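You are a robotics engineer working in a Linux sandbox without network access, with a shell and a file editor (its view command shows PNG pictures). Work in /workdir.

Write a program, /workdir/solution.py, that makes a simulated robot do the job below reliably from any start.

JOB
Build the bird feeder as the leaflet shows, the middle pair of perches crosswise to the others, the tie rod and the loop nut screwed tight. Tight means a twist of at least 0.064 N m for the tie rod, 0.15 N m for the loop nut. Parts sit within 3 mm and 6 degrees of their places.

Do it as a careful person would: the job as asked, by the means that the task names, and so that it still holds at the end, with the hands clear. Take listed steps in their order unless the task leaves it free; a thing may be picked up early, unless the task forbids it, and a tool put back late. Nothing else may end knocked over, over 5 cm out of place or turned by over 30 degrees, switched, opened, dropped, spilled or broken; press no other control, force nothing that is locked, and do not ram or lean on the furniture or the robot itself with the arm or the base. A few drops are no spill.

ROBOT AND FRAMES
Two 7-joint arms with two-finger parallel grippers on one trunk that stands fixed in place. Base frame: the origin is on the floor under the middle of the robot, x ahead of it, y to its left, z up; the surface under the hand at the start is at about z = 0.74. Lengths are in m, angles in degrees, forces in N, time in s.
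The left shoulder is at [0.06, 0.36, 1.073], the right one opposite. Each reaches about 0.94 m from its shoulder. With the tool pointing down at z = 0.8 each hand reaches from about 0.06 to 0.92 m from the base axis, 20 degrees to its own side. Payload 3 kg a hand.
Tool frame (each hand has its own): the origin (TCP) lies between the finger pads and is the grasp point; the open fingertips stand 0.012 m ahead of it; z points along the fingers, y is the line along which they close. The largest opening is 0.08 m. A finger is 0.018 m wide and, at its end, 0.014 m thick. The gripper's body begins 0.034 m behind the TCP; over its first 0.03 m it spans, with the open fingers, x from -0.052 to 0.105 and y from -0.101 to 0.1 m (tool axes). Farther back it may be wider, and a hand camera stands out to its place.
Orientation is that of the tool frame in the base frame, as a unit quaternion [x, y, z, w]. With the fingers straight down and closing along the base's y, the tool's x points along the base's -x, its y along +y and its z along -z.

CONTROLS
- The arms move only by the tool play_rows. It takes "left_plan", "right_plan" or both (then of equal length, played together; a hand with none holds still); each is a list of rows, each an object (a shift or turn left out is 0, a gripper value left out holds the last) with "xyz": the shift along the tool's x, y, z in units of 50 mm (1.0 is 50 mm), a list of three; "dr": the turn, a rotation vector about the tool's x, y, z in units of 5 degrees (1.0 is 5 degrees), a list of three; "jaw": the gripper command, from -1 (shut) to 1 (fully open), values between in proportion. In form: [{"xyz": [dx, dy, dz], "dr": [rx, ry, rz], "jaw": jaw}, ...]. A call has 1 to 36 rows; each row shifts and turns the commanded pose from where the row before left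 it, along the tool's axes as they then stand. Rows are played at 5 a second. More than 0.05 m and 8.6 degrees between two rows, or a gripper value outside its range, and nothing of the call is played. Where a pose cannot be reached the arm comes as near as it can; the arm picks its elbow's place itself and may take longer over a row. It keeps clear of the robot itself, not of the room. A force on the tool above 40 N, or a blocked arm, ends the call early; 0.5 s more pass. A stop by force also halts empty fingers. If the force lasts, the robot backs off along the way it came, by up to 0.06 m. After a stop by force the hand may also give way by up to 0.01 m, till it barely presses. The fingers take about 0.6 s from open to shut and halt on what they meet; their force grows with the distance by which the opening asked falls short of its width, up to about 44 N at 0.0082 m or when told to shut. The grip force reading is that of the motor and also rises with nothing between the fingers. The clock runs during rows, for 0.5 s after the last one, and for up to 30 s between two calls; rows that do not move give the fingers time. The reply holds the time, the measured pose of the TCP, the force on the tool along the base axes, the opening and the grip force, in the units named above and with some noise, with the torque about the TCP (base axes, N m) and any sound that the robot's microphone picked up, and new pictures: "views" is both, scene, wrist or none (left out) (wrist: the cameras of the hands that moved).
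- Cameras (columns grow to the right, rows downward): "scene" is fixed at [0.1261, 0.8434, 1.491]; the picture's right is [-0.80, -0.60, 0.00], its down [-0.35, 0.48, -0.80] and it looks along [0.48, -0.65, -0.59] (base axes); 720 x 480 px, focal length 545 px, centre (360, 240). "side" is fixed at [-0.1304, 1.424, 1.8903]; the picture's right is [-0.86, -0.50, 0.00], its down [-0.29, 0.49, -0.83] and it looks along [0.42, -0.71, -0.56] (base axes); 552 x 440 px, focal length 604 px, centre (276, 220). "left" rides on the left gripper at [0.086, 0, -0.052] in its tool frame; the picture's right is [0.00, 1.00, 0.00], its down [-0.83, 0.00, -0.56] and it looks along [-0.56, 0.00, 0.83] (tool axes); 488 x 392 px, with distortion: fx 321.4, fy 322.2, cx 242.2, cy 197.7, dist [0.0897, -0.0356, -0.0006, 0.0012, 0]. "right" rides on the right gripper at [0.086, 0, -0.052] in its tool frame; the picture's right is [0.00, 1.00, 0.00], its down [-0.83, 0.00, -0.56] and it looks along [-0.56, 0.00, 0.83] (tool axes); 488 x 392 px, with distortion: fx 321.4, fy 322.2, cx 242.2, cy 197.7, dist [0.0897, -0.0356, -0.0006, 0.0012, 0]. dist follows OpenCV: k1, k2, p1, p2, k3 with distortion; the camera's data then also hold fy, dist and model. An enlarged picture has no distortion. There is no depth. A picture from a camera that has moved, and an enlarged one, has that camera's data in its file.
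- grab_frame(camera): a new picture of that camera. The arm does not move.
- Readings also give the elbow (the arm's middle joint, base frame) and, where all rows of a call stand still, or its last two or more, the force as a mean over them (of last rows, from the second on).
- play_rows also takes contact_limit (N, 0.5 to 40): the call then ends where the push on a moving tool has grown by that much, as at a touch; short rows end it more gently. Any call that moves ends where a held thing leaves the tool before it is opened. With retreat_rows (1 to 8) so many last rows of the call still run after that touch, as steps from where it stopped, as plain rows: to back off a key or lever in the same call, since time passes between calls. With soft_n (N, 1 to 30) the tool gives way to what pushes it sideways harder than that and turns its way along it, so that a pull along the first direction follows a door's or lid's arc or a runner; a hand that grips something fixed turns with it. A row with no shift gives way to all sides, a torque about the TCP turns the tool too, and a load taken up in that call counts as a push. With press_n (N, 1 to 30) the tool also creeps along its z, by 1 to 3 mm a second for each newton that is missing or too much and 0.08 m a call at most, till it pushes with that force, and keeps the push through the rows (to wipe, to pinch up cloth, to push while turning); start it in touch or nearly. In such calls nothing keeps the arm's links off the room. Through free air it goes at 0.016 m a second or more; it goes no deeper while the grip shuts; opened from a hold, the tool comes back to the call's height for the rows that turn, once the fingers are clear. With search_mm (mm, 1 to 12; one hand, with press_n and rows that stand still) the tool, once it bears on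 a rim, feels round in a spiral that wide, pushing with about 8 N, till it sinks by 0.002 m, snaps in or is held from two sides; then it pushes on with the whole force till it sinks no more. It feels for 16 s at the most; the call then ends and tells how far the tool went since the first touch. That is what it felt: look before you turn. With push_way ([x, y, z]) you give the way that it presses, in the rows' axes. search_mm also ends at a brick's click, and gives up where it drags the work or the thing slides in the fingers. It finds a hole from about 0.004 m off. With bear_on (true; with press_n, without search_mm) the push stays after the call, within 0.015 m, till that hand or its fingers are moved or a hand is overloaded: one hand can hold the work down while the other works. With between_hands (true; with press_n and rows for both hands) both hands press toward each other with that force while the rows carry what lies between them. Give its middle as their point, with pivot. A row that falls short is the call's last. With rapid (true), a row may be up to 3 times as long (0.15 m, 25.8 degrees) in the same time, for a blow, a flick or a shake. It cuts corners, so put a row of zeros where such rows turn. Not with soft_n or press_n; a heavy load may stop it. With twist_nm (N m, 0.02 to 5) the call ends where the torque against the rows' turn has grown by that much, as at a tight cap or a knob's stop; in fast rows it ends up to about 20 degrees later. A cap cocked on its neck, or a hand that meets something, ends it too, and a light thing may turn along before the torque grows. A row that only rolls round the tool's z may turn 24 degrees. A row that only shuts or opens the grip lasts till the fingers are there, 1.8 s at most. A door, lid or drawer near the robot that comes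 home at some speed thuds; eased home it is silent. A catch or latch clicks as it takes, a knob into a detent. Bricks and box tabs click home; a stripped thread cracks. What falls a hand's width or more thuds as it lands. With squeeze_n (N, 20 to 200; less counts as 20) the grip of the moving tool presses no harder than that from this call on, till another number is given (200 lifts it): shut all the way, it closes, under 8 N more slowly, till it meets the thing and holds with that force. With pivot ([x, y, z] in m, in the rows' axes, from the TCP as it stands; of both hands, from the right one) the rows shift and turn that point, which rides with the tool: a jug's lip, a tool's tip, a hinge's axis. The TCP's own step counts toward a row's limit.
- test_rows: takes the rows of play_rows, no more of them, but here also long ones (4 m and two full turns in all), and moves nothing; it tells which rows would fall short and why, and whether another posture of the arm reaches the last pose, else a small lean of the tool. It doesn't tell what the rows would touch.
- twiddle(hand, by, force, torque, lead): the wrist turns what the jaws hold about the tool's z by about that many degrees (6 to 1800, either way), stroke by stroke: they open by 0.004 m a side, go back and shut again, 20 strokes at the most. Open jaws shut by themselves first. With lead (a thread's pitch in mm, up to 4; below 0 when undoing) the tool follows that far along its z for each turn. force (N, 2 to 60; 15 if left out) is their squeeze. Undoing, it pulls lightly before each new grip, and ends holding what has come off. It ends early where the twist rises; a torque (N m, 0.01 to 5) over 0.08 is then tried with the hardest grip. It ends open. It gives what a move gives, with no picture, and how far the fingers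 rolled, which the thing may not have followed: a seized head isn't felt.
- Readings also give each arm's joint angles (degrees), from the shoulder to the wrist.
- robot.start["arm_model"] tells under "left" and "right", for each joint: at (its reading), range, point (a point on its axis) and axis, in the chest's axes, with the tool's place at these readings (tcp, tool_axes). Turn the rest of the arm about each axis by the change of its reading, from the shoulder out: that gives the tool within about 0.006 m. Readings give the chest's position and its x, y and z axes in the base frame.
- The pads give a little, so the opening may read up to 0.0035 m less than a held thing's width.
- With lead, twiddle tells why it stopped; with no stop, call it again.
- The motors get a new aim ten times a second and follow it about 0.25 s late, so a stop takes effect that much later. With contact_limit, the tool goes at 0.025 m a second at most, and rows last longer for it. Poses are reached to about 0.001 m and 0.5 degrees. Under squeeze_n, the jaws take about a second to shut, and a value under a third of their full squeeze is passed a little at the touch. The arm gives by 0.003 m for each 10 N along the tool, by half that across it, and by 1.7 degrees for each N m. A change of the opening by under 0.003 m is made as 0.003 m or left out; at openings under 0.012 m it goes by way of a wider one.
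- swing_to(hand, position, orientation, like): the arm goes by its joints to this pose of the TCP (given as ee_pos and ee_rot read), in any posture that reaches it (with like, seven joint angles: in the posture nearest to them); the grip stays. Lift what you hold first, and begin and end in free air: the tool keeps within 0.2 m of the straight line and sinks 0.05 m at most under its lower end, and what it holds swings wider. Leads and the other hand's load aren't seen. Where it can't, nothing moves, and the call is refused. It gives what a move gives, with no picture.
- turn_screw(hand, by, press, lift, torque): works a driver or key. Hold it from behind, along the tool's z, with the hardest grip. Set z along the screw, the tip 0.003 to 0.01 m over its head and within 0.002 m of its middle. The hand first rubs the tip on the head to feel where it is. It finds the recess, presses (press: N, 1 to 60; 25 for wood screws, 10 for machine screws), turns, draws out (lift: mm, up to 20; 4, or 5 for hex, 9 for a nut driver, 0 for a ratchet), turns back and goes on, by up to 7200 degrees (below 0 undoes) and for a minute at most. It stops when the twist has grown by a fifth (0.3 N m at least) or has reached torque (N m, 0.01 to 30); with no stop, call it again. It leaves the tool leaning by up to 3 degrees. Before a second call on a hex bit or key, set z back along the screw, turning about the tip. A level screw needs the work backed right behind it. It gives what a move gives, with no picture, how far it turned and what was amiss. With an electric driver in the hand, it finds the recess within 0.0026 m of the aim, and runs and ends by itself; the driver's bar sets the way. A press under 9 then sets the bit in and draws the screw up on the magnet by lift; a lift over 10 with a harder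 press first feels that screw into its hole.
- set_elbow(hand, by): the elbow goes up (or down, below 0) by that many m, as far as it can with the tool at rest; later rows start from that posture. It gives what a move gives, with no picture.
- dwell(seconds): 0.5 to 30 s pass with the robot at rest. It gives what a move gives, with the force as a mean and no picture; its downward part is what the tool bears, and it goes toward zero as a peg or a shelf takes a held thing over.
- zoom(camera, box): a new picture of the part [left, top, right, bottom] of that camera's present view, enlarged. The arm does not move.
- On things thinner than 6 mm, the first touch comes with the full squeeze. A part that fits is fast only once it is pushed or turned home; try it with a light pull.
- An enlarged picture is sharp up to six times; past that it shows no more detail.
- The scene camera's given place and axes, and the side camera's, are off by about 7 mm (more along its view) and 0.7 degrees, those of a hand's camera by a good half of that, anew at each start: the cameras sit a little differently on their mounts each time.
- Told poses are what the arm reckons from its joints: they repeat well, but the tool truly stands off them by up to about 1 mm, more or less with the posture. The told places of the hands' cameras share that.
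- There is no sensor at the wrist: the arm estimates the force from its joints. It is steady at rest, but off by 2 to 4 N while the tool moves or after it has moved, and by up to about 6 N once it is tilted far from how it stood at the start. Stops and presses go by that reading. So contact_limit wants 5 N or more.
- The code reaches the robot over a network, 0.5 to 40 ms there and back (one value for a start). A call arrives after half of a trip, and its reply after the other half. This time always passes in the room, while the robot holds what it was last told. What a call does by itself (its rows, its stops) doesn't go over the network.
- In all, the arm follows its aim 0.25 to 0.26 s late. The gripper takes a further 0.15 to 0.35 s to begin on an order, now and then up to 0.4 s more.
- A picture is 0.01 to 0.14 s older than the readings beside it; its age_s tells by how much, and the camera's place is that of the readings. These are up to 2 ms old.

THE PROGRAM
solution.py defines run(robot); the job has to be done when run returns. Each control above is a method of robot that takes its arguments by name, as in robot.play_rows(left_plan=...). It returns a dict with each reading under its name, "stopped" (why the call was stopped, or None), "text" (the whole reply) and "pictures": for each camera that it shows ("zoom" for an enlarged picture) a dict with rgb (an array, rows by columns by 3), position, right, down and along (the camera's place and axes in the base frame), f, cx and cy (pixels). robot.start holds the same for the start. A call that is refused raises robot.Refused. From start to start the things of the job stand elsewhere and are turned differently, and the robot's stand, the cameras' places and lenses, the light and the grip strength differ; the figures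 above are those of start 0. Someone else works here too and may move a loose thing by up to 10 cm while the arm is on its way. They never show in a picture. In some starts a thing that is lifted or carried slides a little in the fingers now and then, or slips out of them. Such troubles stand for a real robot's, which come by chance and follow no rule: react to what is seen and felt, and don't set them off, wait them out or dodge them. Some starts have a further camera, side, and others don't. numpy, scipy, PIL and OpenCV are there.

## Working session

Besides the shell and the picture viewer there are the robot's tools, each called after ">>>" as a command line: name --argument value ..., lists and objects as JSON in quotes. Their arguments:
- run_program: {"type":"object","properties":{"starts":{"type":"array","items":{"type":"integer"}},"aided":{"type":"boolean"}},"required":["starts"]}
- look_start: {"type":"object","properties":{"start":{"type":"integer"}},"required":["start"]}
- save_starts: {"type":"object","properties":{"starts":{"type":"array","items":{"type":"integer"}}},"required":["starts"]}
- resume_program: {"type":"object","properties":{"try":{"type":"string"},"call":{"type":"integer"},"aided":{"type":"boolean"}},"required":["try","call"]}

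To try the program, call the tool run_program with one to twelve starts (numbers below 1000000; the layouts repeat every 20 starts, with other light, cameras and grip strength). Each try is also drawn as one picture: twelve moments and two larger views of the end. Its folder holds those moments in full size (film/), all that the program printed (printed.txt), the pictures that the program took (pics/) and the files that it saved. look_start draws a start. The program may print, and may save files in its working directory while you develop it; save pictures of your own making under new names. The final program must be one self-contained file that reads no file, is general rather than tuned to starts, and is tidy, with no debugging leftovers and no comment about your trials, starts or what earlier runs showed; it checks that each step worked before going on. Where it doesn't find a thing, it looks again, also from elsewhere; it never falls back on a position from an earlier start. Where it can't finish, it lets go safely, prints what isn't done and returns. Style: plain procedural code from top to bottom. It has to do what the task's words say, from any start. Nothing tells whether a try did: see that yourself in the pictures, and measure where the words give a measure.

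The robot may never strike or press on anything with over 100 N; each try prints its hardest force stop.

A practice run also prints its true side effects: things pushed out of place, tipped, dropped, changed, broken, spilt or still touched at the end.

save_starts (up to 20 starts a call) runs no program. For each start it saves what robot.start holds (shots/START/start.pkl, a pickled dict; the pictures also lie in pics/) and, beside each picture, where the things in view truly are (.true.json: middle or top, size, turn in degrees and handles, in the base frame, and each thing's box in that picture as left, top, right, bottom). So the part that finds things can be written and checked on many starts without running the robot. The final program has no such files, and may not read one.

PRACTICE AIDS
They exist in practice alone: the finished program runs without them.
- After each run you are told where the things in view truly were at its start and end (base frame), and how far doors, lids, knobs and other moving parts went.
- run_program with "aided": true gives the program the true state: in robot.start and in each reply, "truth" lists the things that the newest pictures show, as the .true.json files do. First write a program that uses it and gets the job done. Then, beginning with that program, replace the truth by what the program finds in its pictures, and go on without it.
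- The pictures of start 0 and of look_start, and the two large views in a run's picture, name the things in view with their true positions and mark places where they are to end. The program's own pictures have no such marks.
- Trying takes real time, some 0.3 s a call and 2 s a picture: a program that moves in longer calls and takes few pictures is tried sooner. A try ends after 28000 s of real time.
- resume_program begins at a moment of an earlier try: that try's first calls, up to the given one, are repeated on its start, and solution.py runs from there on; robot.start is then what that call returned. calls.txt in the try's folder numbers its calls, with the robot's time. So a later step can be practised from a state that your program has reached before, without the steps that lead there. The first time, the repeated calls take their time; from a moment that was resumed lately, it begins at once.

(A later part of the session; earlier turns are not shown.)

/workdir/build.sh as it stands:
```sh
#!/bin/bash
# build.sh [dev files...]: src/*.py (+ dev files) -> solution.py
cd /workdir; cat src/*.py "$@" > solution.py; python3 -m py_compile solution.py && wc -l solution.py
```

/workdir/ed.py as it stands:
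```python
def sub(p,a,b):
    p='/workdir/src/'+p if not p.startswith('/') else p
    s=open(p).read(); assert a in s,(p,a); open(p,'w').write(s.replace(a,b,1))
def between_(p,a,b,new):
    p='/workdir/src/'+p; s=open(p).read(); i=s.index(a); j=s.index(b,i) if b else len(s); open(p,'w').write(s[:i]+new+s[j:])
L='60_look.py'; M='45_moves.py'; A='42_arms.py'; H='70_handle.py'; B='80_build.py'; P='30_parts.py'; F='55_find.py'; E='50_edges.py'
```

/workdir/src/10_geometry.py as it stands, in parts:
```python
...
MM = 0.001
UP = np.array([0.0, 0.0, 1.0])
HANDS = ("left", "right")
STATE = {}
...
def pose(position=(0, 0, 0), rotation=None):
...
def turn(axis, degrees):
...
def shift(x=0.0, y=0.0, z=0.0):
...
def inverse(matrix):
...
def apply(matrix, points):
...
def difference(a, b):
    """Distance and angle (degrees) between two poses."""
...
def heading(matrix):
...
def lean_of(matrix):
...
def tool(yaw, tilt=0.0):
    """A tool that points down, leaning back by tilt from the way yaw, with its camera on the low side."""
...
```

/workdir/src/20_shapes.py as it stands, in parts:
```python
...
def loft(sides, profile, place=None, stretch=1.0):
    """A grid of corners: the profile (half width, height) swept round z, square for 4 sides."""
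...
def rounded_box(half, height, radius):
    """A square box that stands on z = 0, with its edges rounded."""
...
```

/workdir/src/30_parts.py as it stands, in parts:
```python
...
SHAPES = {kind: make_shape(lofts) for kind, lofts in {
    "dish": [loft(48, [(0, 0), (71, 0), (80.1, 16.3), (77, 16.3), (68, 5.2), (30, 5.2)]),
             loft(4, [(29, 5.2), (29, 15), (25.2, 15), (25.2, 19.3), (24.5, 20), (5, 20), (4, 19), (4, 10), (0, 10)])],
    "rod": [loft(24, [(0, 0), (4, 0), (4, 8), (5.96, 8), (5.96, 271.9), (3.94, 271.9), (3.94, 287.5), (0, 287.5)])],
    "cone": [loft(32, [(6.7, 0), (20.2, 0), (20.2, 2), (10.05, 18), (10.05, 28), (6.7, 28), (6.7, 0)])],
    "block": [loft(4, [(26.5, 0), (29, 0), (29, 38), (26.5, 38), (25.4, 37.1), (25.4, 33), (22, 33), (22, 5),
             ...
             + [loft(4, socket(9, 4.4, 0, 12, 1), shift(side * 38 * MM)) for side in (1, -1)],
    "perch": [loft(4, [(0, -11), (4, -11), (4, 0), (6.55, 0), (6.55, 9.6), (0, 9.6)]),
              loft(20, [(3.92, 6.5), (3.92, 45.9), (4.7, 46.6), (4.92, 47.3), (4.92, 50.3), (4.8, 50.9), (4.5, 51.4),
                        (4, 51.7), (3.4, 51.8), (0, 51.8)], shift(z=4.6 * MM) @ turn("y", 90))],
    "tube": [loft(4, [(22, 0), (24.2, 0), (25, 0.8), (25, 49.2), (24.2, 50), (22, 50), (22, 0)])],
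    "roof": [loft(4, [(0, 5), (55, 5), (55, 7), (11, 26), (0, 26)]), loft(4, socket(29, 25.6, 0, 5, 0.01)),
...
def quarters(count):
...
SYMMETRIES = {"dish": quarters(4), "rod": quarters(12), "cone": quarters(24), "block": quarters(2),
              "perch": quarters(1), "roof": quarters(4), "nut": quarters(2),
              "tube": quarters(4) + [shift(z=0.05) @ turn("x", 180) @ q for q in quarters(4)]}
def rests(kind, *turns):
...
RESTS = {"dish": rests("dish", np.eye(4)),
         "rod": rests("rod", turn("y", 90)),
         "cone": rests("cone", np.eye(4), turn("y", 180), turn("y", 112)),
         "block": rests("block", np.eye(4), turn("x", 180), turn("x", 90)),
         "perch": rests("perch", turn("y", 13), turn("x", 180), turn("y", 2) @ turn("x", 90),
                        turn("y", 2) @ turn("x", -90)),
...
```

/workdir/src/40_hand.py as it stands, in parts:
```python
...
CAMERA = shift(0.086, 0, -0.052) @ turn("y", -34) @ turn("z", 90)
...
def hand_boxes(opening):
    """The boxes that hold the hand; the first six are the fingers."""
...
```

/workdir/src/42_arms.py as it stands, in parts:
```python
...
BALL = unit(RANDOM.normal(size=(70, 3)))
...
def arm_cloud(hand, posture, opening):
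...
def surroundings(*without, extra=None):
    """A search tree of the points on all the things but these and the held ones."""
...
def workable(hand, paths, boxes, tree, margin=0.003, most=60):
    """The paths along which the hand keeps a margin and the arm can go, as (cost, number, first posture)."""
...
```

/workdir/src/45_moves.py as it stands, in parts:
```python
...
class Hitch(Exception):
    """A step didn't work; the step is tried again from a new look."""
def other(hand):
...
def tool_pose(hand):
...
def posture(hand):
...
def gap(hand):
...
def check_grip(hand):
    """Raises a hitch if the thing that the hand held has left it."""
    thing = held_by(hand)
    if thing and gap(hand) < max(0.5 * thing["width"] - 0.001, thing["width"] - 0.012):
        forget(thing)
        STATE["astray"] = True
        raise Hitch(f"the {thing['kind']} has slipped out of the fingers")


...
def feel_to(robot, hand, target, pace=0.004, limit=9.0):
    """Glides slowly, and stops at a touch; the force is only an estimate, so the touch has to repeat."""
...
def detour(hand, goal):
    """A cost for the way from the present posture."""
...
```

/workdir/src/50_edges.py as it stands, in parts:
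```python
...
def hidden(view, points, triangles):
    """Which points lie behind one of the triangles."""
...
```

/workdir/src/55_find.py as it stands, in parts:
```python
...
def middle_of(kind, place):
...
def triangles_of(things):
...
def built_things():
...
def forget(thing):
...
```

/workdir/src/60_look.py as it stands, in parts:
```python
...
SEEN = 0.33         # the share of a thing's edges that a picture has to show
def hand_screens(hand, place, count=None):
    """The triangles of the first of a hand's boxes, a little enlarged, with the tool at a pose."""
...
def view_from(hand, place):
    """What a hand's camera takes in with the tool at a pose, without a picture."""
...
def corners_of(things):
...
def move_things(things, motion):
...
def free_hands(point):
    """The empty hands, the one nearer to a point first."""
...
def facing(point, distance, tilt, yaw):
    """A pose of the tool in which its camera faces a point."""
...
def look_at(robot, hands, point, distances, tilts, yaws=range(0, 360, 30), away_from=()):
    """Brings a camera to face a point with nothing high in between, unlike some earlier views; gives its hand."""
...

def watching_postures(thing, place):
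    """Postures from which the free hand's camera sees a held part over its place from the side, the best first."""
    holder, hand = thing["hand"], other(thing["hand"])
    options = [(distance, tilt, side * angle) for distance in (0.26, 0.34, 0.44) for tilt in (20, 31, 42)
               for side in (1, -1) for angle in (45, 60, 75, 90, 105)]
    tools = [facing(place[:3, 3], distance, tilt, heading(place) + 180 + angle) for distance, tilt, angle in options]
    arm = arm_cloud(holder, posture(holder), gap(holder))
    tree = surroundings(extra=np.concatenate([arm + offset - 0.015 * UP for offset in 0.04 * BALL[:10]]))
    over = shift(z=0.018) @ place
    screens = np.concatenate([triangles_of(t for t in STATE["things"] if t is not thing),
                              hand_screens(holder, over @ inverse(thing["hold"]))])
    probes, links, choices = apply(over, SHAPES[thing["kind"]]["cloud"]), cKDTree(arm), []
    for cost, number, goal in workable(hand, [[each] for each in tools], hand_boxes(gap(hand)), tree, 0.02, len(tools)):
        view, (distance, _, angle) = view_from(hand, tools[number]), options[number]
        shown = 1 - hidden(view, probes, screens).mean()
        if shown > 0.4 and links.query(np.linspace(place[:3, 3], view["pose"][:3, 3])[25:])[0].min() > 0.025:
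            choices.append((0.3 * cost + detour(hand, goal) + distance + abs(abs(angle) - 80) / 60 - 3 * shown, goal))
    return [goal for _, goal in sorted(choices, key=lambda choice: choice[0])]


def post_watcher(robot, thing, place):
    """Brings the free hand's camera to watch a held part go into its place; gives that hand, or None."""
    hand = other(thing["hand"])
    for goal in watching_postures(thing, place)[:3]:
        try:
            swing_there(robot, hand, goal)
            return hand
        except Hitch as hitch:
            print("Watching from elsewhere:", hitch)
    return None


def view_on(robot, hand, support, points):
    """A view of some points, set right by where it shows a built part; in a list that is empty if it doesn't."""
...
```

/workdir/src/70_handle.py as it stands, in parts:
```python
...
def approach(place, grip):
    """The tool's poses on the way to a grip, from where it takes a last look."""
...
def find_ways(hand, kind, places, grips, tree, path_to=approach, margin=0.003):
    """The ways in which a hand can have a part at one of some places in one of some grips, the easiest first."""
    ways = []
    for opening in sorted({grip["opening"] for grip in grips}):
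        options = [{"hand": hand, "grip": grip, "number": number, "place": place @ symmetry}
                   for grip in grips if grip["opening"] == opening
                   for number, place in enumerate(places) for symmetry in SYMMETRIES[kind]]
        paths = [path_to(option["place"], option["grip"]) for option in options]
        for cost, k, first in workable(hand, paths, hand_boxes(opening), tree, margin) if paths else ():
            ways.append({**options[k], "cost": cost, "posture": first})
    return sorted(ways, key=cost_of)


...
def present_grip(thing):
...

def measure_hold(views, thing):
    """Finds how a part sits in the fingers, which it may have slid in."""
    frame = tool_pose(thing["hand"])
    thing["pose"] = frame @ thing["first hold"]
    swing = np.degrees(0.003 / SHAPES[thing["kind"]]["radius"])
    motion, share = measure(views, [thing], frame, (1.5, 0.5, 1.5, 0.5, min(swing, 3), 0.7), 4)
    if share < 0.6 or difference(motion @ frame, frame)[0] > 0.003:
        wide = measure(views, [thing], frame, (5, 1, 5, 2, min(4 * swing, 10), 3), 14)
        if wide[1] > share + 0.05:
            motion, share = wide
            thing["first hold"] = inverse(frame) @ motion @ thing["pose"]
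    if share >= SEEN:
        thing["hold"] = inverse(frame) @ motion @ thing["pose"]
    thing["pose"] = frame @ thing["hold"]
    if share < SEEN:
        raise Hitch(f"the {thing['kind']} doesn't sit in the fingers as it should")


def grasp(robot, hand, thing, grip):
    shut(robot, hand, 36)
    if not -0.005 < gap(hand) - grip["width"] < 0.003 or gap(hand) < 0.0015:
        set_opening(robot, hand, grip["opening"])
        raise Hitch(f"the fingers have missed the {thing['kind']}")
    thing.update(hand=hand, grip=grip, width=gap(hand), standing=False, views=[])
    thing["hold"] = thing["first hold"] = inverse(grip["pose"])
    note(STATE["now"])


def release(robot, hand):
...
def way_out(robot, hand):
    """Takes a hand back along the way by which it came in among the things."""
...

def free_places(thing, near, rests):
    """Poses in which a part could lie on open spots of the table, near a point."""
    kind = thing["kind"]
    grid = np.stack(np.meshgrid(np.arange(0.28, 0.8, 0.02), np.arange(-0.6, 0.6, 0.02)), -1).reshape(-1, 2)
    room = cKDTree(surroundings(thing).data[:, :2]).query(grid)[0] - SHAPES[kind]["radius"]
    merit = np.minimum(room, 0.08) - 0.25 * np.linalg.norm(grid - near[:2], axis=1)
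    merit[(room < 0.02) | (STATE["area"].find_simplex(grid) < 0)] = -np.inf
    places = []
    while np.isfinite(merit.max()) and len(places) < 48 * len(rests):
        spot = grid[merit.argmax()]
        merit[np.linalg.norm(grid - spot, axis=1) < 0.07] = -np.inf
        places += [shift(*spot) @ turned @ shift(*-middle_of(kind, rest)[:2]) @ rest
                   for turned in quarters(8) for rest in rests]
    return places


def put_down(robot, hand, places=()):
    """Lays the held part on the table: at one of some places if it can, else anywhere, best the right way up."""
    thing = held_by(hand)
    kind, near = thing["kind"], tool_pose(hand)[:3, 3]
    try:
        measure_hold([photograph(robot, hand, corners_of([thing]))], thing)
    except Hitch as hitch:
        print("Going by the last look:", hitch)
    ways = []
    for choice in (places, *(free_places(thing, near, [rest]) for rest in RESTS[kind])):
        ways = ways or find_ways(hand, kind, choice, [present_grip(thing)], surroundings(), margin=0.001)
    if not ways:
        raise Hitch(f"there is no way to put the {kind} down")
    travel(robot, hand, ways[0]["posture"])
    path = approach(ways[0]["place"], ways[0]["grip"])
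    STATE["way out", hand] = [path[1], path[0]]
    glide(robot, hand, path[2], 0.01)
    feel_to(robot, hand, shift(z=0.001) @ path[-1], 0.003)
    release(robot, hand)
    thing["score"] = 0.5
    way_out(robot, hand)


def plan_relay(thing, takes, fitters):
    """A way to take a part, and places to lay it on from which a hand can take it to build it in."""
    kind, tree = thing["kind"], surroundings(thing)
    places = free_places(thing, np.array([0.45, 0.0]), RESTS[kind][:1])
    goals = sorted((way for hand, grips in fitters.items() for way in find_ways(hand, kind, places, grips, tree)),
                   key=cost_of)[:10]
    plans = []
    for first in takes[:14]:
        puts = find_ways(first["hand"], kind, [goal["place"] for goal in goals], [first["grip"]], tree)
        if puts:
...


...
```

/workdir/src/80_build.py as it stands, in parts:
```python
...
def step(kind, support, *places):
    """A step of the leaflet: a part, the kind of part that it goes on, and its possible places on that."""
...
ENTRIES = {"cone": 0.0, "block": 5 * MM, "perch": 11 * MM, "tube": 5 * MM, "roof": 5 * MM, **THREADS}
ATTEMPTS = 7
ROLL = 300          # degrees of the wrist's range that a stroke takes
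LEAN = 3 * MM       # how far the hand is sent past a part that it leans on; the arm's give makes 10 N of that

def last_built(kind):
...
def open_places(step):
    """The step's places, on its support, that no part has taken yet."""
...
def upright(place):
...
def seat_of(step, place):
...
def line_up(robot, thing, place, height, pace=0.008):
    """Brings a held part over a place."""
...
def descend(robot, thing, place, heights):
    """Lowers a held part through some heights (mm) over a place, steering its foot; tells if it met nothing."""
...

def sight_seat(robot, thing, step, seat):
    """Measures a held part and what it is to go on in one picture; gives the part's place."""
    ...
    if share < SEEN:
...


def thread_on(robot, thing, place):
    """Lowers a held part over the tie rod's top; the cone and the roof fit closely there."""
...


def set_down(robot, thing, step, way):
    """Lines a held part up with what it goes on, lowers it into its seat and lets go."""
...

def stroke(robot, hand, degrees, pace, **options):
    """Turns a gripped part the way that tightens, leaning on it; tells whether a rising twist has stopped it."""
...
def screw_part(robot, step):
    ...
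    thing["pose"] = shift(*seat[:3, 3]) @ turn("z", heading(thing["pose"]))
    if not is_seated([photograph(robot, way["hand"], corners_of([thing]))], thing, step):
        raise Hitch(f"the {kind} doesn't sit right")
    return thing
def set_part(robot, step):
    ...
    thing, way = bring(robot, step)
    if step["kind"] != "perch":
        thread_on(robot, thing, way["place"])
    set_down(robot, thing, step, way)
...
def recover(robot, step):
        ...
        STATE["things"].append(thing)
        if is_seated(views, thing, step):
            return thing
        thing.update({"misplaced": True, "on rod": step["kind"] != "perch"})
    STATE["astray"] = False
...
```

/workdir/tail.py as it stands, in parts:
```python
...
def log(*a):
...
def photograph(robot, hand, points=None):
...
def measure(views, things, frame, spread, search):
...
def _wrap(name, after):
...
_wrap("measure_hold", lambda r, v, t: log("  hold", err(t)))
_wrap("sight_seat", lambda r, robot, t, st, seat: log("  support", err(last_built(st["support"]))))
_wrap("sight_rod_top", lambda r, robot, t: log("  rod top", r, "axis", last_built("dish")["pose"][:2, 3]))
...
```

View /workdir/v/a.png

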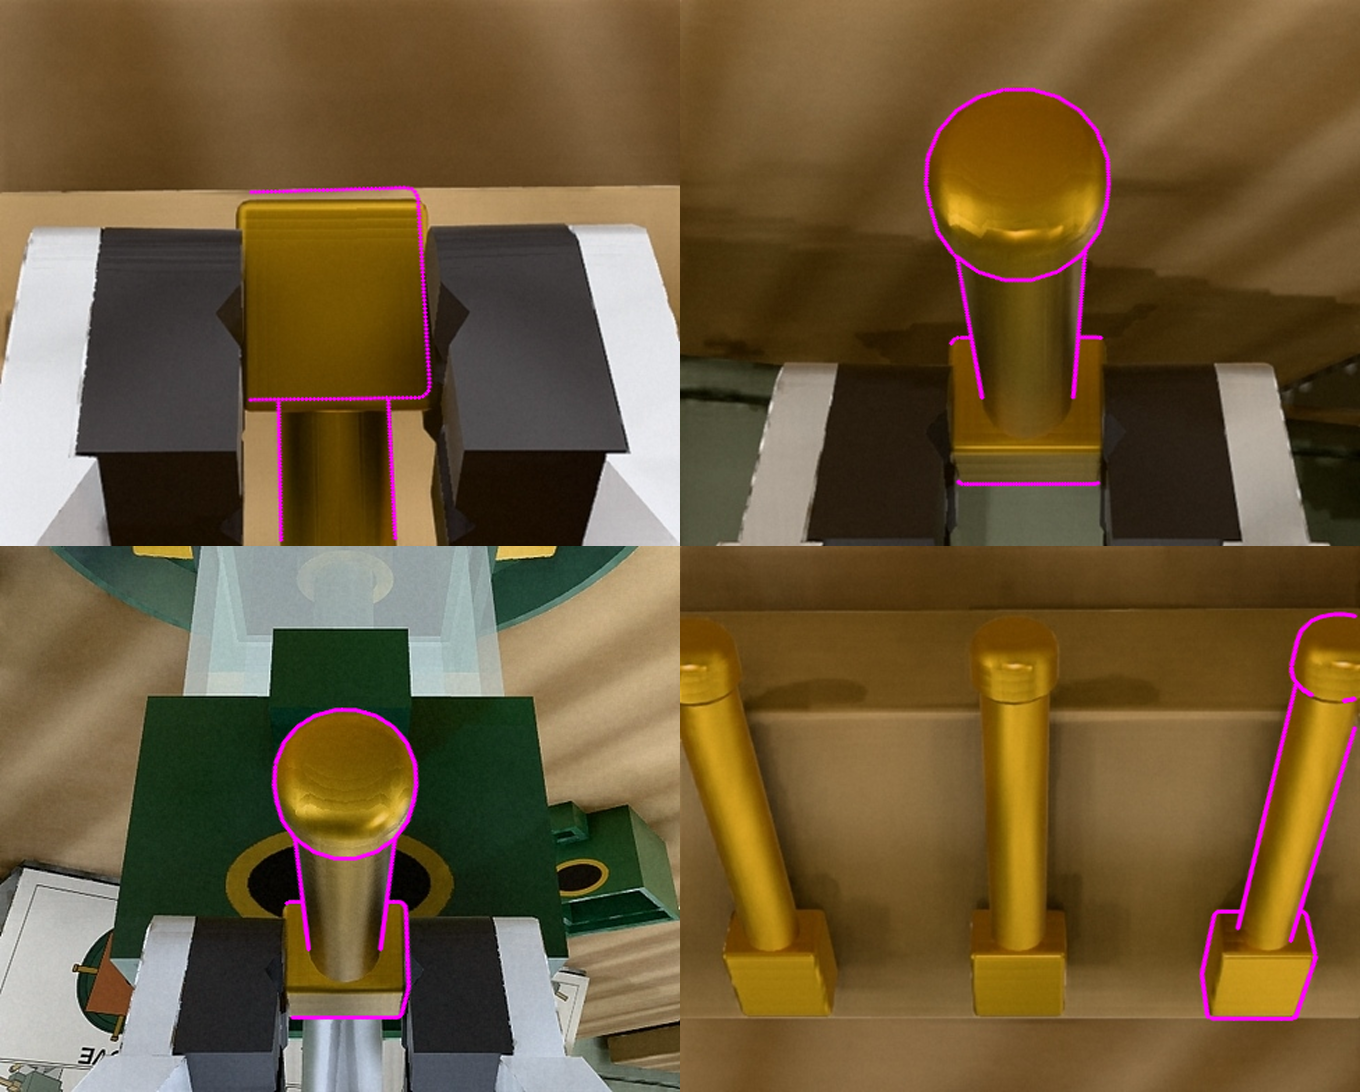

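```bash
cd /workdir && cat > e3.py <<'EOF'
from ed import *
between_(P,'    "perch": [loft(4, [(0, -11)','    "tube": [loft','''    "perch": [loft(4, [(0, -11), (4, -11), (4, 0)]), rounded_box(6.95, 9.95, 0.9),
              loft(20, [(3.96, 7), (3.96, 46), (4.3, 46.2), (4.75, 46.7), (4.93, 47.3), (4.93, 50.3), (4.8, 50.95),
                        (4.43, 51.5), (3.88, 51.87), (3.23, 52), (0, 52)], shift(z=4.95 * MM) @ turn("y", 90))],
''')
between_(L,'def watching_postures(','def post_watcher(','''def watching_postures(thing, place):
    """Postures from which the free hand's camera sees a held part over its place from the side, the best first."""
    holder, hand = thing["hand"], other(thing["hand"])
    options = [(distance, tilt, side * angle, roll) for distance in (0.26, 0.36, 0.48) for tilt in (16, 27, 38)
               for side in (1, -1) for angle in range(45, 136, 15) for roll in (0, 60, -60, 180)]
    tools = [facing(place[:3, 3], distance, tilt, heading(place) + 180 + angle) @ CAMERA @ turn("z", roll)
             @ inverse(CAMERA) for distance, tilt, angle, roll in options]
    arm = arm_cloud(holder, posture(holder), gap(holder))
    tree = surroundings(extra=np.concatenate([arm + offset - 0.015 * UP for offset in 0.04 * BALL[:8]]))
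    over = shift(z=0.018) @ place
    screens = np.concatenate([triangles_of(t for t in STATE["things"] if t is not thing),
                              hand_screens(holder, over @ inverse(thing["hold"]))])
    probes, links, choices = apply(over, SHAPES[thing["kind"]]["cloud"]), cKDTree(arm), []
    for cost, number, goal in workable(hand, [[each] for each in tools], hand_boxes(gap(hand)), tree, 0.02, 200):
        view, (distance, _, angle, _) = view_from(hand, tools[number]), options[number]
        shown = 1 - hidden(view, probes, screens).mean()
        if shown > 0.4 and links.query(np.linspace(place[:3, 3], view["pose"][:3, 3])[25:])[0].min() > 0.025:
            choices.append((0.3 * cost + detour(hand, goal) + distance + abs(abs(angle) - 80) / 90 - 3 * shown, goal))
    return [goal for _, goal in sorted(choices, key=lambda choice: choice[0])]


''')
between_(H,'def measure_hold(','def grasp(','''def measure_hold(views, thing):
    """Finds how a part sits in the fingers, which it may have slid or swung in."""
    frame, first = tool_pose(thing["hand"]), thing["first hold"]
    swing = np.degrees(0.003 / SHAPES[thing["kind"]]["radius"])
    close, wide = (1.5, 0.5, 1.5, 0.5, min(swing, 3), 0.7), (5, 1, 5, 2, min(4 * swing, 10), 3)
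    tries = [(0, close, 4, 0.0, 0.6), (0, wide, 14, 0.05, 0.5)]
    tries += [(angle, wide, 10, 0.12, 0.6) for angle in (12, -12, 24, -24, 40, -40)]
    fits = []
    for angle, spread, search, doubt, enough in tries:
        thing["pose"] = frame @ shift(z=0.005) @ turn("y", angle) @ shift(z=-0.005) @ first
        motion, share = measure(views, [thing], frame, spread, search)
        fits.append((share - doubt, inverse(frame) @ motion @ thing["pose"], doubt))
        if max(fit[0] for fit in fits) > enough and (doubt or difference(motion @ frame, frame)[0] < 0.003):
            break
    share, hold, doubt = max(fits, key=lambda fit: fit[0])
    if share >= SEEN:
        thing.update({"hold": hold, "first hold": hold if doubt else first})
    thing["pose"] = frame @ thing["hold"]
    if share < SEEN:
        raise Hitch(f"the {thing['kind']} doesn't sit in the fingers as it should")


''')
sub(H,'''    ways = []
    for choice in (places, *(free_places(thing, near, [rest]) for rest in RESTS[kind])):
        ways = ways or find_ways(hand, kind, choice, [present_grip(thing)], surroundings(), margin=0.001)
''','''    as_held = rests(kind, *(pose(rotation=(tool(0, tilt) @ thing["hold"])[:3, :3]) for tilt in (0, -25)))
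    ways = find_ways(hand, kind, places, [present_grip(thing)], surroundings(), margin=0.001)
    for rest in RESTS[kind] + [shift(z=height) @ rest for height in (0.002, 0.015) for rest in as_held]:
        ways = ways or find_ways(hand, kind, free_places(thing, near, rest), [present_grip(thing)], surroundings(),
                                 margin=0.001)
''')
between_(H,'def free_places(','def put_down(','''def free_places(thing, near, rest):
    """Poses in which a part could lie in some way on open spots of the table, near a point."""
    kind = thing["kind"]
    grid = np.stack(np.meshgrid(np.arange(0.28, 0.8, 0.02), np.arange(-0.6, 0.6, 0.02)), -1).reshape(-1, 2)
    room = cKDTree(surroundings(thing).data[:, :2]).query(grid)[0] - SHAPES[kind]["radius"]
    merit = np.minimum(room, 0.08) - 0.25 * np.linalg.norm(grid - near[:2], axis=1)
    merit[(room < 0.02) | (STATE["area"].find_simplex(grid) < 0)] = -np.inf
    places = []
    while np.isfinite(merit.max()) and len(places) < 48:
        spot = grid[merit.argmax()]
        merit[np.linalg.norm(grid - spot, axis=1) < 0.07] = -np.inf
        places += [shift(*spot) @ turned @ shift(*-middle_of(kind, rest)[:2]) @ rest for turned in quarters(8)]
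    return places


''')
sub(H,'RESTS[kind][:1])','RESTS[kind][0])')
between_(B,'def sight_seat(','def thread_on(','''def sight_seat(robot, thing, step, seat, watcher=None):
    """Measures a held part and what it is to go on in the same pictures; gives the part's place."""
    support = last_built(step["support"])
    corners = corners_of([thing, support])
    corners = corners[np.linalg.norm(corners - thing["pose"][:3, 3], axis=1) < 0.09]
    views = [photograph(robot, thing["hand"], corners)]
    motion, share = measure(views, [support], support["pose"], (2, 2, 0.8, 0.3, 0.3, 2), 6)
    if share < SEEN:
        raise Hitch(f"the {support['kind']} isn't where it was seen")
    move_things(built_things(), upright(motion @ support["pose"]) @ inverse(support["pose"]))
    if watcher:
        views += view_on(robot, watcher, support, corners)
    measure_hold(views + ([photograph(robot, thing["hand"])] if thing["kind"] == "rod" else []), thing)
    return seat_of(step, seat)


''')
between_(B,'def set_down(','def stroke(','''def set_down(robot, thing, step, way, watcher):
    """Lines a held part up with what it goes on, lowers it into its seat and lets go."""
    hand, kind = thing["hand"], thing["kind"]
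    place, entry = seat_of(step, way["seat"]), ENTRIES[kind] / MM
    hover = place @ shift(5 * MM * (kind == "perch"))
    if not feel_to(robot, hand, shift(z=(entry + 14) * MM) @ hover @ inverse(thing["hold"]), 0.01, 12.0):
        raise Hitch(f"the {kind} has met something on its way down")
    for _ in range(3 * (kind not in ("cone", "roof"))):
        place = sight_seat(robot, thing, step, way["seat"], watcher)
        distance, angle = difference(shift(z=(entry + 12) * MM) @ place, thing["pose"])
        line_up(robot, thing, place, (entry + 11) * MM)
        if distance < 0.003 and angle < 2:
            break
    descend(robot, thing, place, (entry + 8, entry + 5, entry + 2.5, entry + 0.5, max(entry - 3, 1), 0))
    if thing["pose"][2, 3] - place[2, 3] > 0.003:
        raise Hitch(f"the {kind} doesn't go into its seat")
    release(robot, hand)
    STATE["astray"] = True
    STATE["way out", hand] = approach(tool_pose(hand), {"pose": np.eye(4)})[1::-1]
    way_out(robot, hand)


def misfit(thing, place):
    """How far a part is from a place, and by what angle, whichever way round it is."""
    distance, angle = min((difference(thing["pose"], place @ way) for way in SYMMETRIES[thing["kind"]]),
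                          key=lambda error: error[0] + error[1] * MM)
    return distance, lean_of(thing["pose"]) if thing["kind"] in ("rod", "cone", "nut") else angle


def is_seated(views, thing, step):
    """Measures a part at its place, and what it stands on; tells whether it sits as it should."""
    kind, support = thing["kind"], last_built(step["support"])
    motion, share = measure(views, [support], support["pose"], (1, 1, 1, 2, 2, 1), 4)
    if share > 0.45 and difference(motion @ support["pose"], support["pose"])[1] > 3.5:
        return False
    seat = min((seat_of(step, label) for label in open_places(step)), key=lambda place: sum(misfit(thing, place)))
    seat = seat @ turn("y", DROOP * (kind == "perch"))
    if kind == "nut":
        seat = seat @ turn("z", heading(thing["pose"]) - heading(seat))
    fits = []
    for guess, doubt in ((seat, 0.0), (thing["pose"], 0.03)):
        thing["pose"] = guess
        motion, share = measure(views, [thing], guess, (1, 1, 2, 2, 2, 0.01 if kind in ("rod", "cone") else 2), 6)
        fits.append((share - doubt, motion @ guess))
    share, thing["pose"] = max(fits, key=lambda fit: fit[0])
    distance, angle = misfit(thing, seat)
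    return share > SEEN and distance < 0.0025 and angle < 4


def check_seat(robot, thing, step, hands):
    """Looks whether a part sits right, from where some hands are and, if it doesn't seem so, from other sides too."""
    support, views = last_built(step["support"]), []
    for count in range(3):
        if count or not hands:
            point = middle_of(thing["kind"], thing["pose"])
            sides = (135, 165, 195, 225, 255, 105) if thing["kind"] == "perch" else range(0, 360, 30)
            hands = [look_at(robot, free_hands(point), point, (0.22, 0.3), (0, 15, 30),
                             np.add(sides, heading(thing["pose"])), views)]
        for hand in hands:
            views += view_on(robot, hand, support, corners_of([thing, support]))
        if views and is_seated(views, thing, step):
            return True
    thing["views"] = views
    return False


''')
sub(B,'''    if not is_seated([photograph(robot, way["hand"], corners_of([thing]))], thing, step):
        raise Hitch(f"the {kind} doesn't sit right")''','''    if not check_seat(robot, thing, step, [way["hand"]]):
        raise Hitch(f"the {kind} doesn't sit right")''')
between_(B,'''    if step["kind"] != "perch":
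        thread_on''','''        forget(thing)
        raise Hitch(f"the {step['kind']} doesn't sit''','''    watcher = None
    if step["kind"] == "perch":
        watcher = post_watcher(robot, thing, way["place"])
    else:
        thread_on(robot, thing, way["place"])
    set_down(robot, thing, step, way, watcher)
    if not check_seat(robot, thing, step, [hand for hand in HANDS if hand in (way["hand"], watcher)]):
''')
sub(B,'''        if is_seated(views, thing, step):
            return thing
        thing.update({"misplaced"''','''        if check_seat(robot, thing, step, []):
            return thing
        thing.update({"misplaced"''')
sub(B,'ATTEMPTS = 7\n','ATTEMPTS = 7\nDROOP = 4           # degrees by which a perch hangs in its loose socket\n')
s=open('tail.py').read()
s=s.replace('lambda r, robot, t, st, seat: log("  support"','lambda r, robot, t, st, *a: log("  support"')
s+='_wrap("post_watcher", lambda r, robot, t, p: log("  watcher", r, r and tool_pose(r)[:3, 3], f"perch way {heading(p):.0f}"))\n'
open('tail.py','w').write(s)
EOF
python3 e3.py; ./build.sh tail.py; (timeout 280 python3 t13.py 0 1 4 7 > v/t13a.txt 2>&1 &  timeout 280 python3 t13.py 9 12 13 17 > v/t13b.txt 2>&1; wait); cat v/t13a.txt v/t13b.txt | grep -o -E "^[0-9]+|pe:[^ ]*\[[^]]*\]" | tr '\n' ' '; python3 t19.py 021_start3 021_start10 020_start1 | grep perch
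```

```text
2286 solution.py
0 pe:L[d83 w2 0s] pe:R[d-97 w5 0s] pe:R[d173 w34 1s] pe:R[d-67 w1 1s] pe:relay[d23 w16 1s] pe:relay[d-157 w21 1s] 1 pe:R[d-73 w5 0s] pe:R[d-73 w5 0s] pe:R[d-163 w23 1s] pe:R[d-73 w3 1s] pe:R[d17 w33 1s] pe:relay[d-163 w24 1s] 4 pe:R[d-66 w2 1s] pe:R[d-66 w2 1s] pe:R[d-156 w6 1s] pe:R[d-66 w3 1s] pe:relay[d24 w25 1s] pe:relay[d-156 w7 1s] 7 pe:R[d-65 w8 1s] pe:L[d115 w0 0s] pe:R[d-155 w7 1s] pe:R[d-35 w18 1s] pe:relay[d55 w8 1s] pe:relay[d-125 w1 0s] 9 pe:R[d-55 w0 1s] pe:L[d125 w0 1s] pe:L[d35 w19 1s] pe:R[d-175 w14 1s] pe:relay[d-85 w1 1s] pe:relay[d95 w1 1s] 12 pe:L[d63 w6 1s] pe:R[d-117 w0 0s] pe:R[d-27 w23 1s] pe:R[d-27 w23 1s] pe:L[d63 w7 1s] pe:relay[d-117 w0 0s] 13 pe:R[d-100 w1 0s] pe:R[d-70 w0 1s] pe:R[d-160 w14 1s] pe:R[d20 w32 1s] pe:R[d-70 w1 1s] pe:relay[d110 w1 0s] 17 pe:L[d93 w2 0s] pe:R[d-87 w1 0s] pe:R[d3 w31 1s] pe:R[d-177 w13 1s] pe:relay[d93 w1 0s] pe:relay[d-87 w0 0s] ('perch', False, '020_start1') 6 dist 0.16 old -0.0+-0.7 sh 0.88 | lin -0.3+-0.9 sh 0.85
('perch', False, '021_start10') 21 dist 0.16 old 0.4+-1.3 sh 0.87 | lin 0.6+-1.6 sh 0.88
('perch', False, '021_start3') 8 dist 0.17 old 1.0+-1.5 sh 0.90 | lin 0.9+-1.6 sh 0.88
('perch', True, '020_start1') 2 dist 0.09 old -1.9+-0.0 sh 0.87 | lin -1.8+-0.1 sh 0.88
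('perch', True, '021_start10') 8 dist 0.09 old -0.6+-0.3 sh 0.91 | lin -0.6+-0.3 sh 0.91
('perch', True, '021_start3') 4 dist 0.09 old -0.9+-0.2 sh 0.91 | lin -0.8+-0.3 sh 0.92
```

>>> run_program --starts '[1,3,5,8,10]' --aided true

```text
start 1: the program ran to its end; ended at 1605 s after 1029 calls; force stops 0; side effects: none; picture: runs/022_start1/film.png
truly, at the start (base frame, m): feeder dish middle [0.61, -0.051, 0.75], turned 107.0 degrees; seed cone middle [0.396, 0.004, 0.754], turned -119.0 degrees; port block middle [0.381, 0.228, 0.759], turned 92.0 degrees; perch middle [0.376, -0.163, 0.746], turned -142.0 degrees; perch middle [0.571, -0.306, 0.761], turned -156.0 degrees; seed tube middle [0.472, 0.264, 0.765], turned 103.0 degrees; port block middle [0.526, 0.134, 0.759], turned -81.0 degrees; perch middle [0.586, -0.339, 0.761], turned -156.0 degrees; perch middle [0.601, -0.372, 0.761], turned -156.0 degrees; seed tube middle [0.514, 0.436, 0.765], turned -81.0 degrees; port block middle [0.651, 0.151, 0.759], turned 10.0 degrees; perch middle [0.615, -0.405, 0.761], turned -156.0 degrees; perch middle [0.63, -0.438, 0.761], turned -156.0 degrees; seed tube middle [0.65, 0.263, 0.765], turned 163.0 degrees; feeder roof middle [0.428, -0.299, 0.76], turned 85.0 degrees; tie rod middle [0.67, -0.471, 0.888], turned -66.0 degrees
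truly, at the end (base frame, m): feeder dish middle [0.613, -0.049, 0.75], turned -61.0 degrees; seed cone middle [0.613, -0.049, 0.774], turned -88.0 degrees; port block middle [0.614, -0.048, 0.774], turned -61.0 degrees; perch middle [0.668, -0.02, 0.843], turned 27.0 degrees; perch middle [0.56, -0.076, 0.843], turned -153.0 degrees; seed tube middle [0.614, -0.049, 0.891], turned 117.0 degrees; port block middle [0.614, -0.049, 0.93], turned -63.0 degrees; perch middle [0.584, 0.005, 0.765], turned 119.0 degrees; perch middle [0.642, -0.103, 0.921], turned -63.0 degrees; seed tube middle [0.614, -0.049, 0.969], turned -153.0 degrees; port block middle [0.614, -0.048, 0.852], turned 27.0 degrees; perch middle [0.643, -0.102, 0.765], turned -61.0 degrees; perch middle [0.586, 0.005, 0.921], turned 117.0 degrees; seed tube middle [0.614, -0.048, 0.813], turned 118.0 degrees; feeder roof middle [0.614, -0.049, 1.009], turned -153.0 degrees; tie rod middle [0.613, -0.049, 0.896], turned -2.0 degrees

start 3: the program ran to its end; ended at 1895 s after 1091 calls; force stops 0; side effects: none; picture: runs/022_start3/film.png
truly, at the start (base frame, m): feeder dish middle [0.466, -0.001, 0.75], turned 169.0 degrees; seed cone middle [0.374, 0.168, 0.754], turned -45.0 degrees; port block middle [0.484, 0.239, 0.759], turned 27.0 degrees; perch middle [0.586, 0.11, 0.746], turned 87.0 degrees; perch middle [0.656, -0.13, 0.761], turned -162.0 degrees; seed tube middle [0.589, 0.207, 0.765], turned -101.0 degrees; port block middle [0.642, -0.014, 0.759], turned -178.0 degrees; perch middle [0.667, -0.164, 0.761], turned -162.0 degrees; perch middle [0.678, -0.198, 0.761], turned -162.0 degrees; seed tube middle [0.431, 0.353, 0.765], turned 59.0 degrees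; port block middle [0.677, 0.18, 0.759], turned -84.0 degrees; perch middle [0.69, -0.232, 0.761], turned -162.0 degrees; perch middle [0.652, -0.294, 0.746], turned -156.0 degrees; seed tube middle [0.713, 0.295, 0.765], turned -68.0 degrees; feeder roof middle [0.503, -0.244, 0.76], turned -160.0 degrees; tie rod middle [0.737, -0.304, 0.888], turned -72.0 degrees
truly, at the end (base frame, m): feeder dish middle [0.463, 0.002, 0.75], turned 171.0 degrees; seed cone middle [0.464, 0.002, 0.774], turned 129.0 degrees; port block middle [0.462, 0.002, 0.852], turned -97.0 degrees; perch middle [0.455, -0.058, 0.843], turned -97.0 degrees; perch middle [0.402, 0.011, 0.921], turned 172.0 degrees; seed tube middle [0.463, 0.002, 0.813], turned 82.0 degrees; port block middle [0.463, 0.002, 0.774], turned 172.0 degrees; perch middle [0.522, -0.006, 0.921], turned -8.0 degrees; perch middle [0.403, 0.01, 0.765], turned 172.0 degrees; seed tube middle [0.463, 0.002, 0.969], turned 82.0 degrees; port block middle [0.462, 0.002, 0.93], turned -8.0 degrees; perch middle [0.47, 0.063, 0.843], turned 83.0 degrees; perch middle [0.523, -0.006, 0.765], turned -8.0 degrees; seed tube middle [0.462, 0.002, 0.891], turned 82.0 degrees; feeder roof middle [0.463, 0.002, 1.009], turned -98.0 degrees; tie rod middle [0.463, 0.002, 0.896], turned 111.0 degrees

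start 5: the program ran to its end; ended at 1631 s after 1040 calls; force stops 0; side effects: none; picture: runs/022_start5/film.png
truly, at the start (base frame, m): feeder dish middle [0.519, 0.077, 0.75], turned -178.0 degrees; seed cone middle [0.623, 0.417, 0.754], turned 133.0 degrees; port block middle [0.338, 0.087, 0.759], turned -133.0 degrees; perch middle [0.699, 0.1, 0.746], turned 84.0 degrees; perch middle [0.693, -0.045, 0.761], turned 167.0 degrees; seed tube middle [0.463, 0.384, 0.765], turned -1.0 degrees; port block middle [0.35, 0.215, 0.759], turned -41.0 degrees; perch middle [0.685, -0.08, 0.761], turned 167.0 degrees; perch middle [0.676, -0.115, 0.761], turned 167.0 degrees; seed tube middle [0.74, 0.223, 0.765], turned -32.0 degrees; port block middle [0.553, 0.247, 0.759], turned -47.0 degrees; perch middle [0.668, -0.15, 0.761], turned 167.0 degrees; perch middle [0.536, -0.34, 0.746], turned -128.0 degrees; seed tube middle [0.54, 0.377, 0.765], turned 13.0 degrees; feeder roof middle [0.529, -0.112, 0.76], turned 3.0 degrees; tie rod middle [0.671, -0.236, 0.888], turned -103.0 degrees
truly, at the end (base frame, m): feeder dish middle [0.517, 0.08, 0.75], turned -61.0 degrees; seed cone middle [0.517, 0.08, 0.774], turned -152.0 degrees; port block middle [0.516, 0.079, 0.774], turned 29.0 degrees; perch middle [0.464, 0.048, 0.921], turned -150.0 degrees; perch middle [0.463, 0.049, 0.765], turned -151.0 degrees; seed tube middle [0.517, 0.078, 0.891], turned -60.0 degrees; port block middle [0.517, 0.078, 0.93], turned -150.0 degrees; perch middle [0.486, 0.132, 0.843], turned 120.0 degrees; perch middle [0.547, 0.026, 0.843], turned -60.0 degrees; seed tube middle [0.517, 0.079, 0.969], turned -150.0 degrees; port block middle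 [0.517, 0.079, 0.852], turned -60.0 degrees; perch middle [0.57, 0.108, 0.921], turned 30.0 degrees; perch middle [0.57, 0.109, 0.765], turned 29.0 degrees; seed tube middle [0.517, 0.079, 0.813], turned -60.0 degrees; feeder roof middle [0.517, 0.079, 1.009], turned 30.0 degrees; tie rod middle [0.517, 0.08, 0.896], turned -151.0 degrees

start 8: the program ran to its end; ended at 1232 s after 771 calls; force stops 0; side effects: none; picture: runs/022_start8/film.png
truly, at the start (base frame, m): feeder dish middle [0.536, 0.006, 0.75], turned -94.0 degrees; seed cone middle [0.392, 0.416, 0.754], turned -45.0 degrees; port block middle [0.355, 0.032, 0.759], turned 100.0 degrees; perch middle [0.373, -0.103, 0.746], turned 63.0 degrees; perch middle [0.663, -0.112, 0.761], turned -180.0 degrees; seed tube middle [0.445, 0.25, 0.765], turned -152.0 degrees; port block middle [0.328, 0.157, 0.759], turned -11.0 degrees; perch middle [0.663, -0.148, 0.761], turned -180.0 degrees; perch middle [0.663, -0.184, 0.761], turned -180.0 degrees; seed tube middle [0.478, 0.409, 0.765], turned -172.0 degrees; port block middle [0.638, 0.233, 0.759], turned -68.0 degrees; perch middle [0.592, -0.227, 0.75], turned -177.0 degrees; perch middle [0.521, -0.448, 0.746], turned 5.0 degrees; seed tube middle [0.587, 0.336, 0.765], turned -14.0 degrees; feeder roof middle [0.498, -0.177, 0.76], turned 84.0 degrees; tie rod middle [0.685, -0.303, 0.888], turned -90.0 degrees
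truly, at the end (base frame, m): feeder dish middle [0.536, 0.005, 0.75], turned 115.0 degrees; seed cone middle [0.536, 0.005, 0.774], turned 129.0 degrees; port block middle [0.536, 0.006, 0.852], turned 25.0 degrees; perch middle [0.561, -0.05, 0.921], turned -65.0 degrees; perch middle [0.561, -0.05, 0.765], turned -65.0 degrees; seed tube middle [0.535, 0.005, 0.813], turned -155.0 degrees; port block middle [0.535, 0.005, 0.774], turned -65.0 degrees; perch middle [0.48, -0.019, 0.843], turned -155.0 degrees; perch middle [0.591, 0.031, 0.843], turned 25.0 degrees; seed tube middle [0.536, 0.005, 0.891], turned 115.0 degrees; port block middle [0.535, 0.005, 0.93], turned 115.0 degrees; perch middle [0.51, 0.061, 0.921], turned 115.0 degrees; perch middle [0.509, 0.06, 0.765], turned 115.0 degrees; seed tube middle [0.535, 0.005, 0.969], turned -66.0 degrees; feeder roof middle [0.535, 0.005, 1.009], turned 114.0 degrees; tie rod middle [0.536, 0.005, 0.896], turned -34.0 degrees

start 10: the program ran to its end; ended at 1212 s after 733 calls; force stops 0; side effects: none; picture: runs/022_start10/film.png
truly, at the start (base frame, m): feeder dish middle [0.49, 0.061, 0.75], turned -2.0 degrees; seed cone middle [0.495, 0.337, 0.754], turned -92.0 degrees; port block middle [0.63, 0.315, 0.759], turned 71.0 degrees; perch middle [0.624, -0.005, 0.746], turned 156.0 degrees; perch middle [0.707, -0.125, 0.761], turned -177.0 degrees; seed tube middle [0.618, 0.492, 0.765], turned 63.0 degrees; port block middle [0.499, 0.431, 0.759], turned 91.0 degrees; perch middle [0.745, -0.164, 0.757], turned -141.0 degrees; perch middle [0.703, -0.218, 0.761], turned -164.0 degrees; seed tube middle [0.482, 0.25, 0.765], turned 156.0 degrees; port block middle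 [0.72, 0.15, 0.759], turned -175.0 degrees; perch middle [0.713, -0.252, 0.761], turned -164.0 degrees; perch middle [0.723, -0.287, 0.761], turned -164.0 degrees; seed tube middle [0.743, 0.352, 0.765], turned -158.0 degrees; feeder roof middle [0.542, -0.209, 0.76], turned -165.0 degrees; tie rod middle [0.758, -0.325, 0.888], turned -74.0 degrees
truly, at the end (base frame, m): feeder dish middle [0.491, 0.063, 0.75], turned 19.0 degrees; seed cone middle [0.491, 0.062, 0.774], turned 107.0 degrees; port block middle [0.63, 0.315, 0.759], turned 71.0 degrees; perch middle [0.378, 0.031, 0.746], turned -41.0 degrees; perch middle [0.417, 0.062, 0.755], turned -172.0 degrees; seed tube middle [0.618, 0.492, 0.765], turned 63.0 degrees; port block middle [0.491, 0.063, 0.852], turned -69.0 degrees; perch middle [0.548, 0.084, 0.765], turned 20.0 degrees; perch middle [0.469, 0.119, 0.843], turned 111.0 degrees; seed tube middle [0.491, 0.063, 0.813], turned 20.0 degrees; port block middle [0.491, 0.063, 0.774], turned -160.0 degrees; perch middle [0.434, 0.043, 0.765], turned -160.0 degrees; perch middle [0.723, -0.28, 0.761], turned -163.0 degrees; seed tube middle [0.743, 0.352, 0.765], turned -158.0 degrees; feeder roof middle [0.542, -0.209, 0.76], turned -165.0 degrees; tie rod middle [0.491, 0.063, 0.896], turned 140.0 degrees
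```

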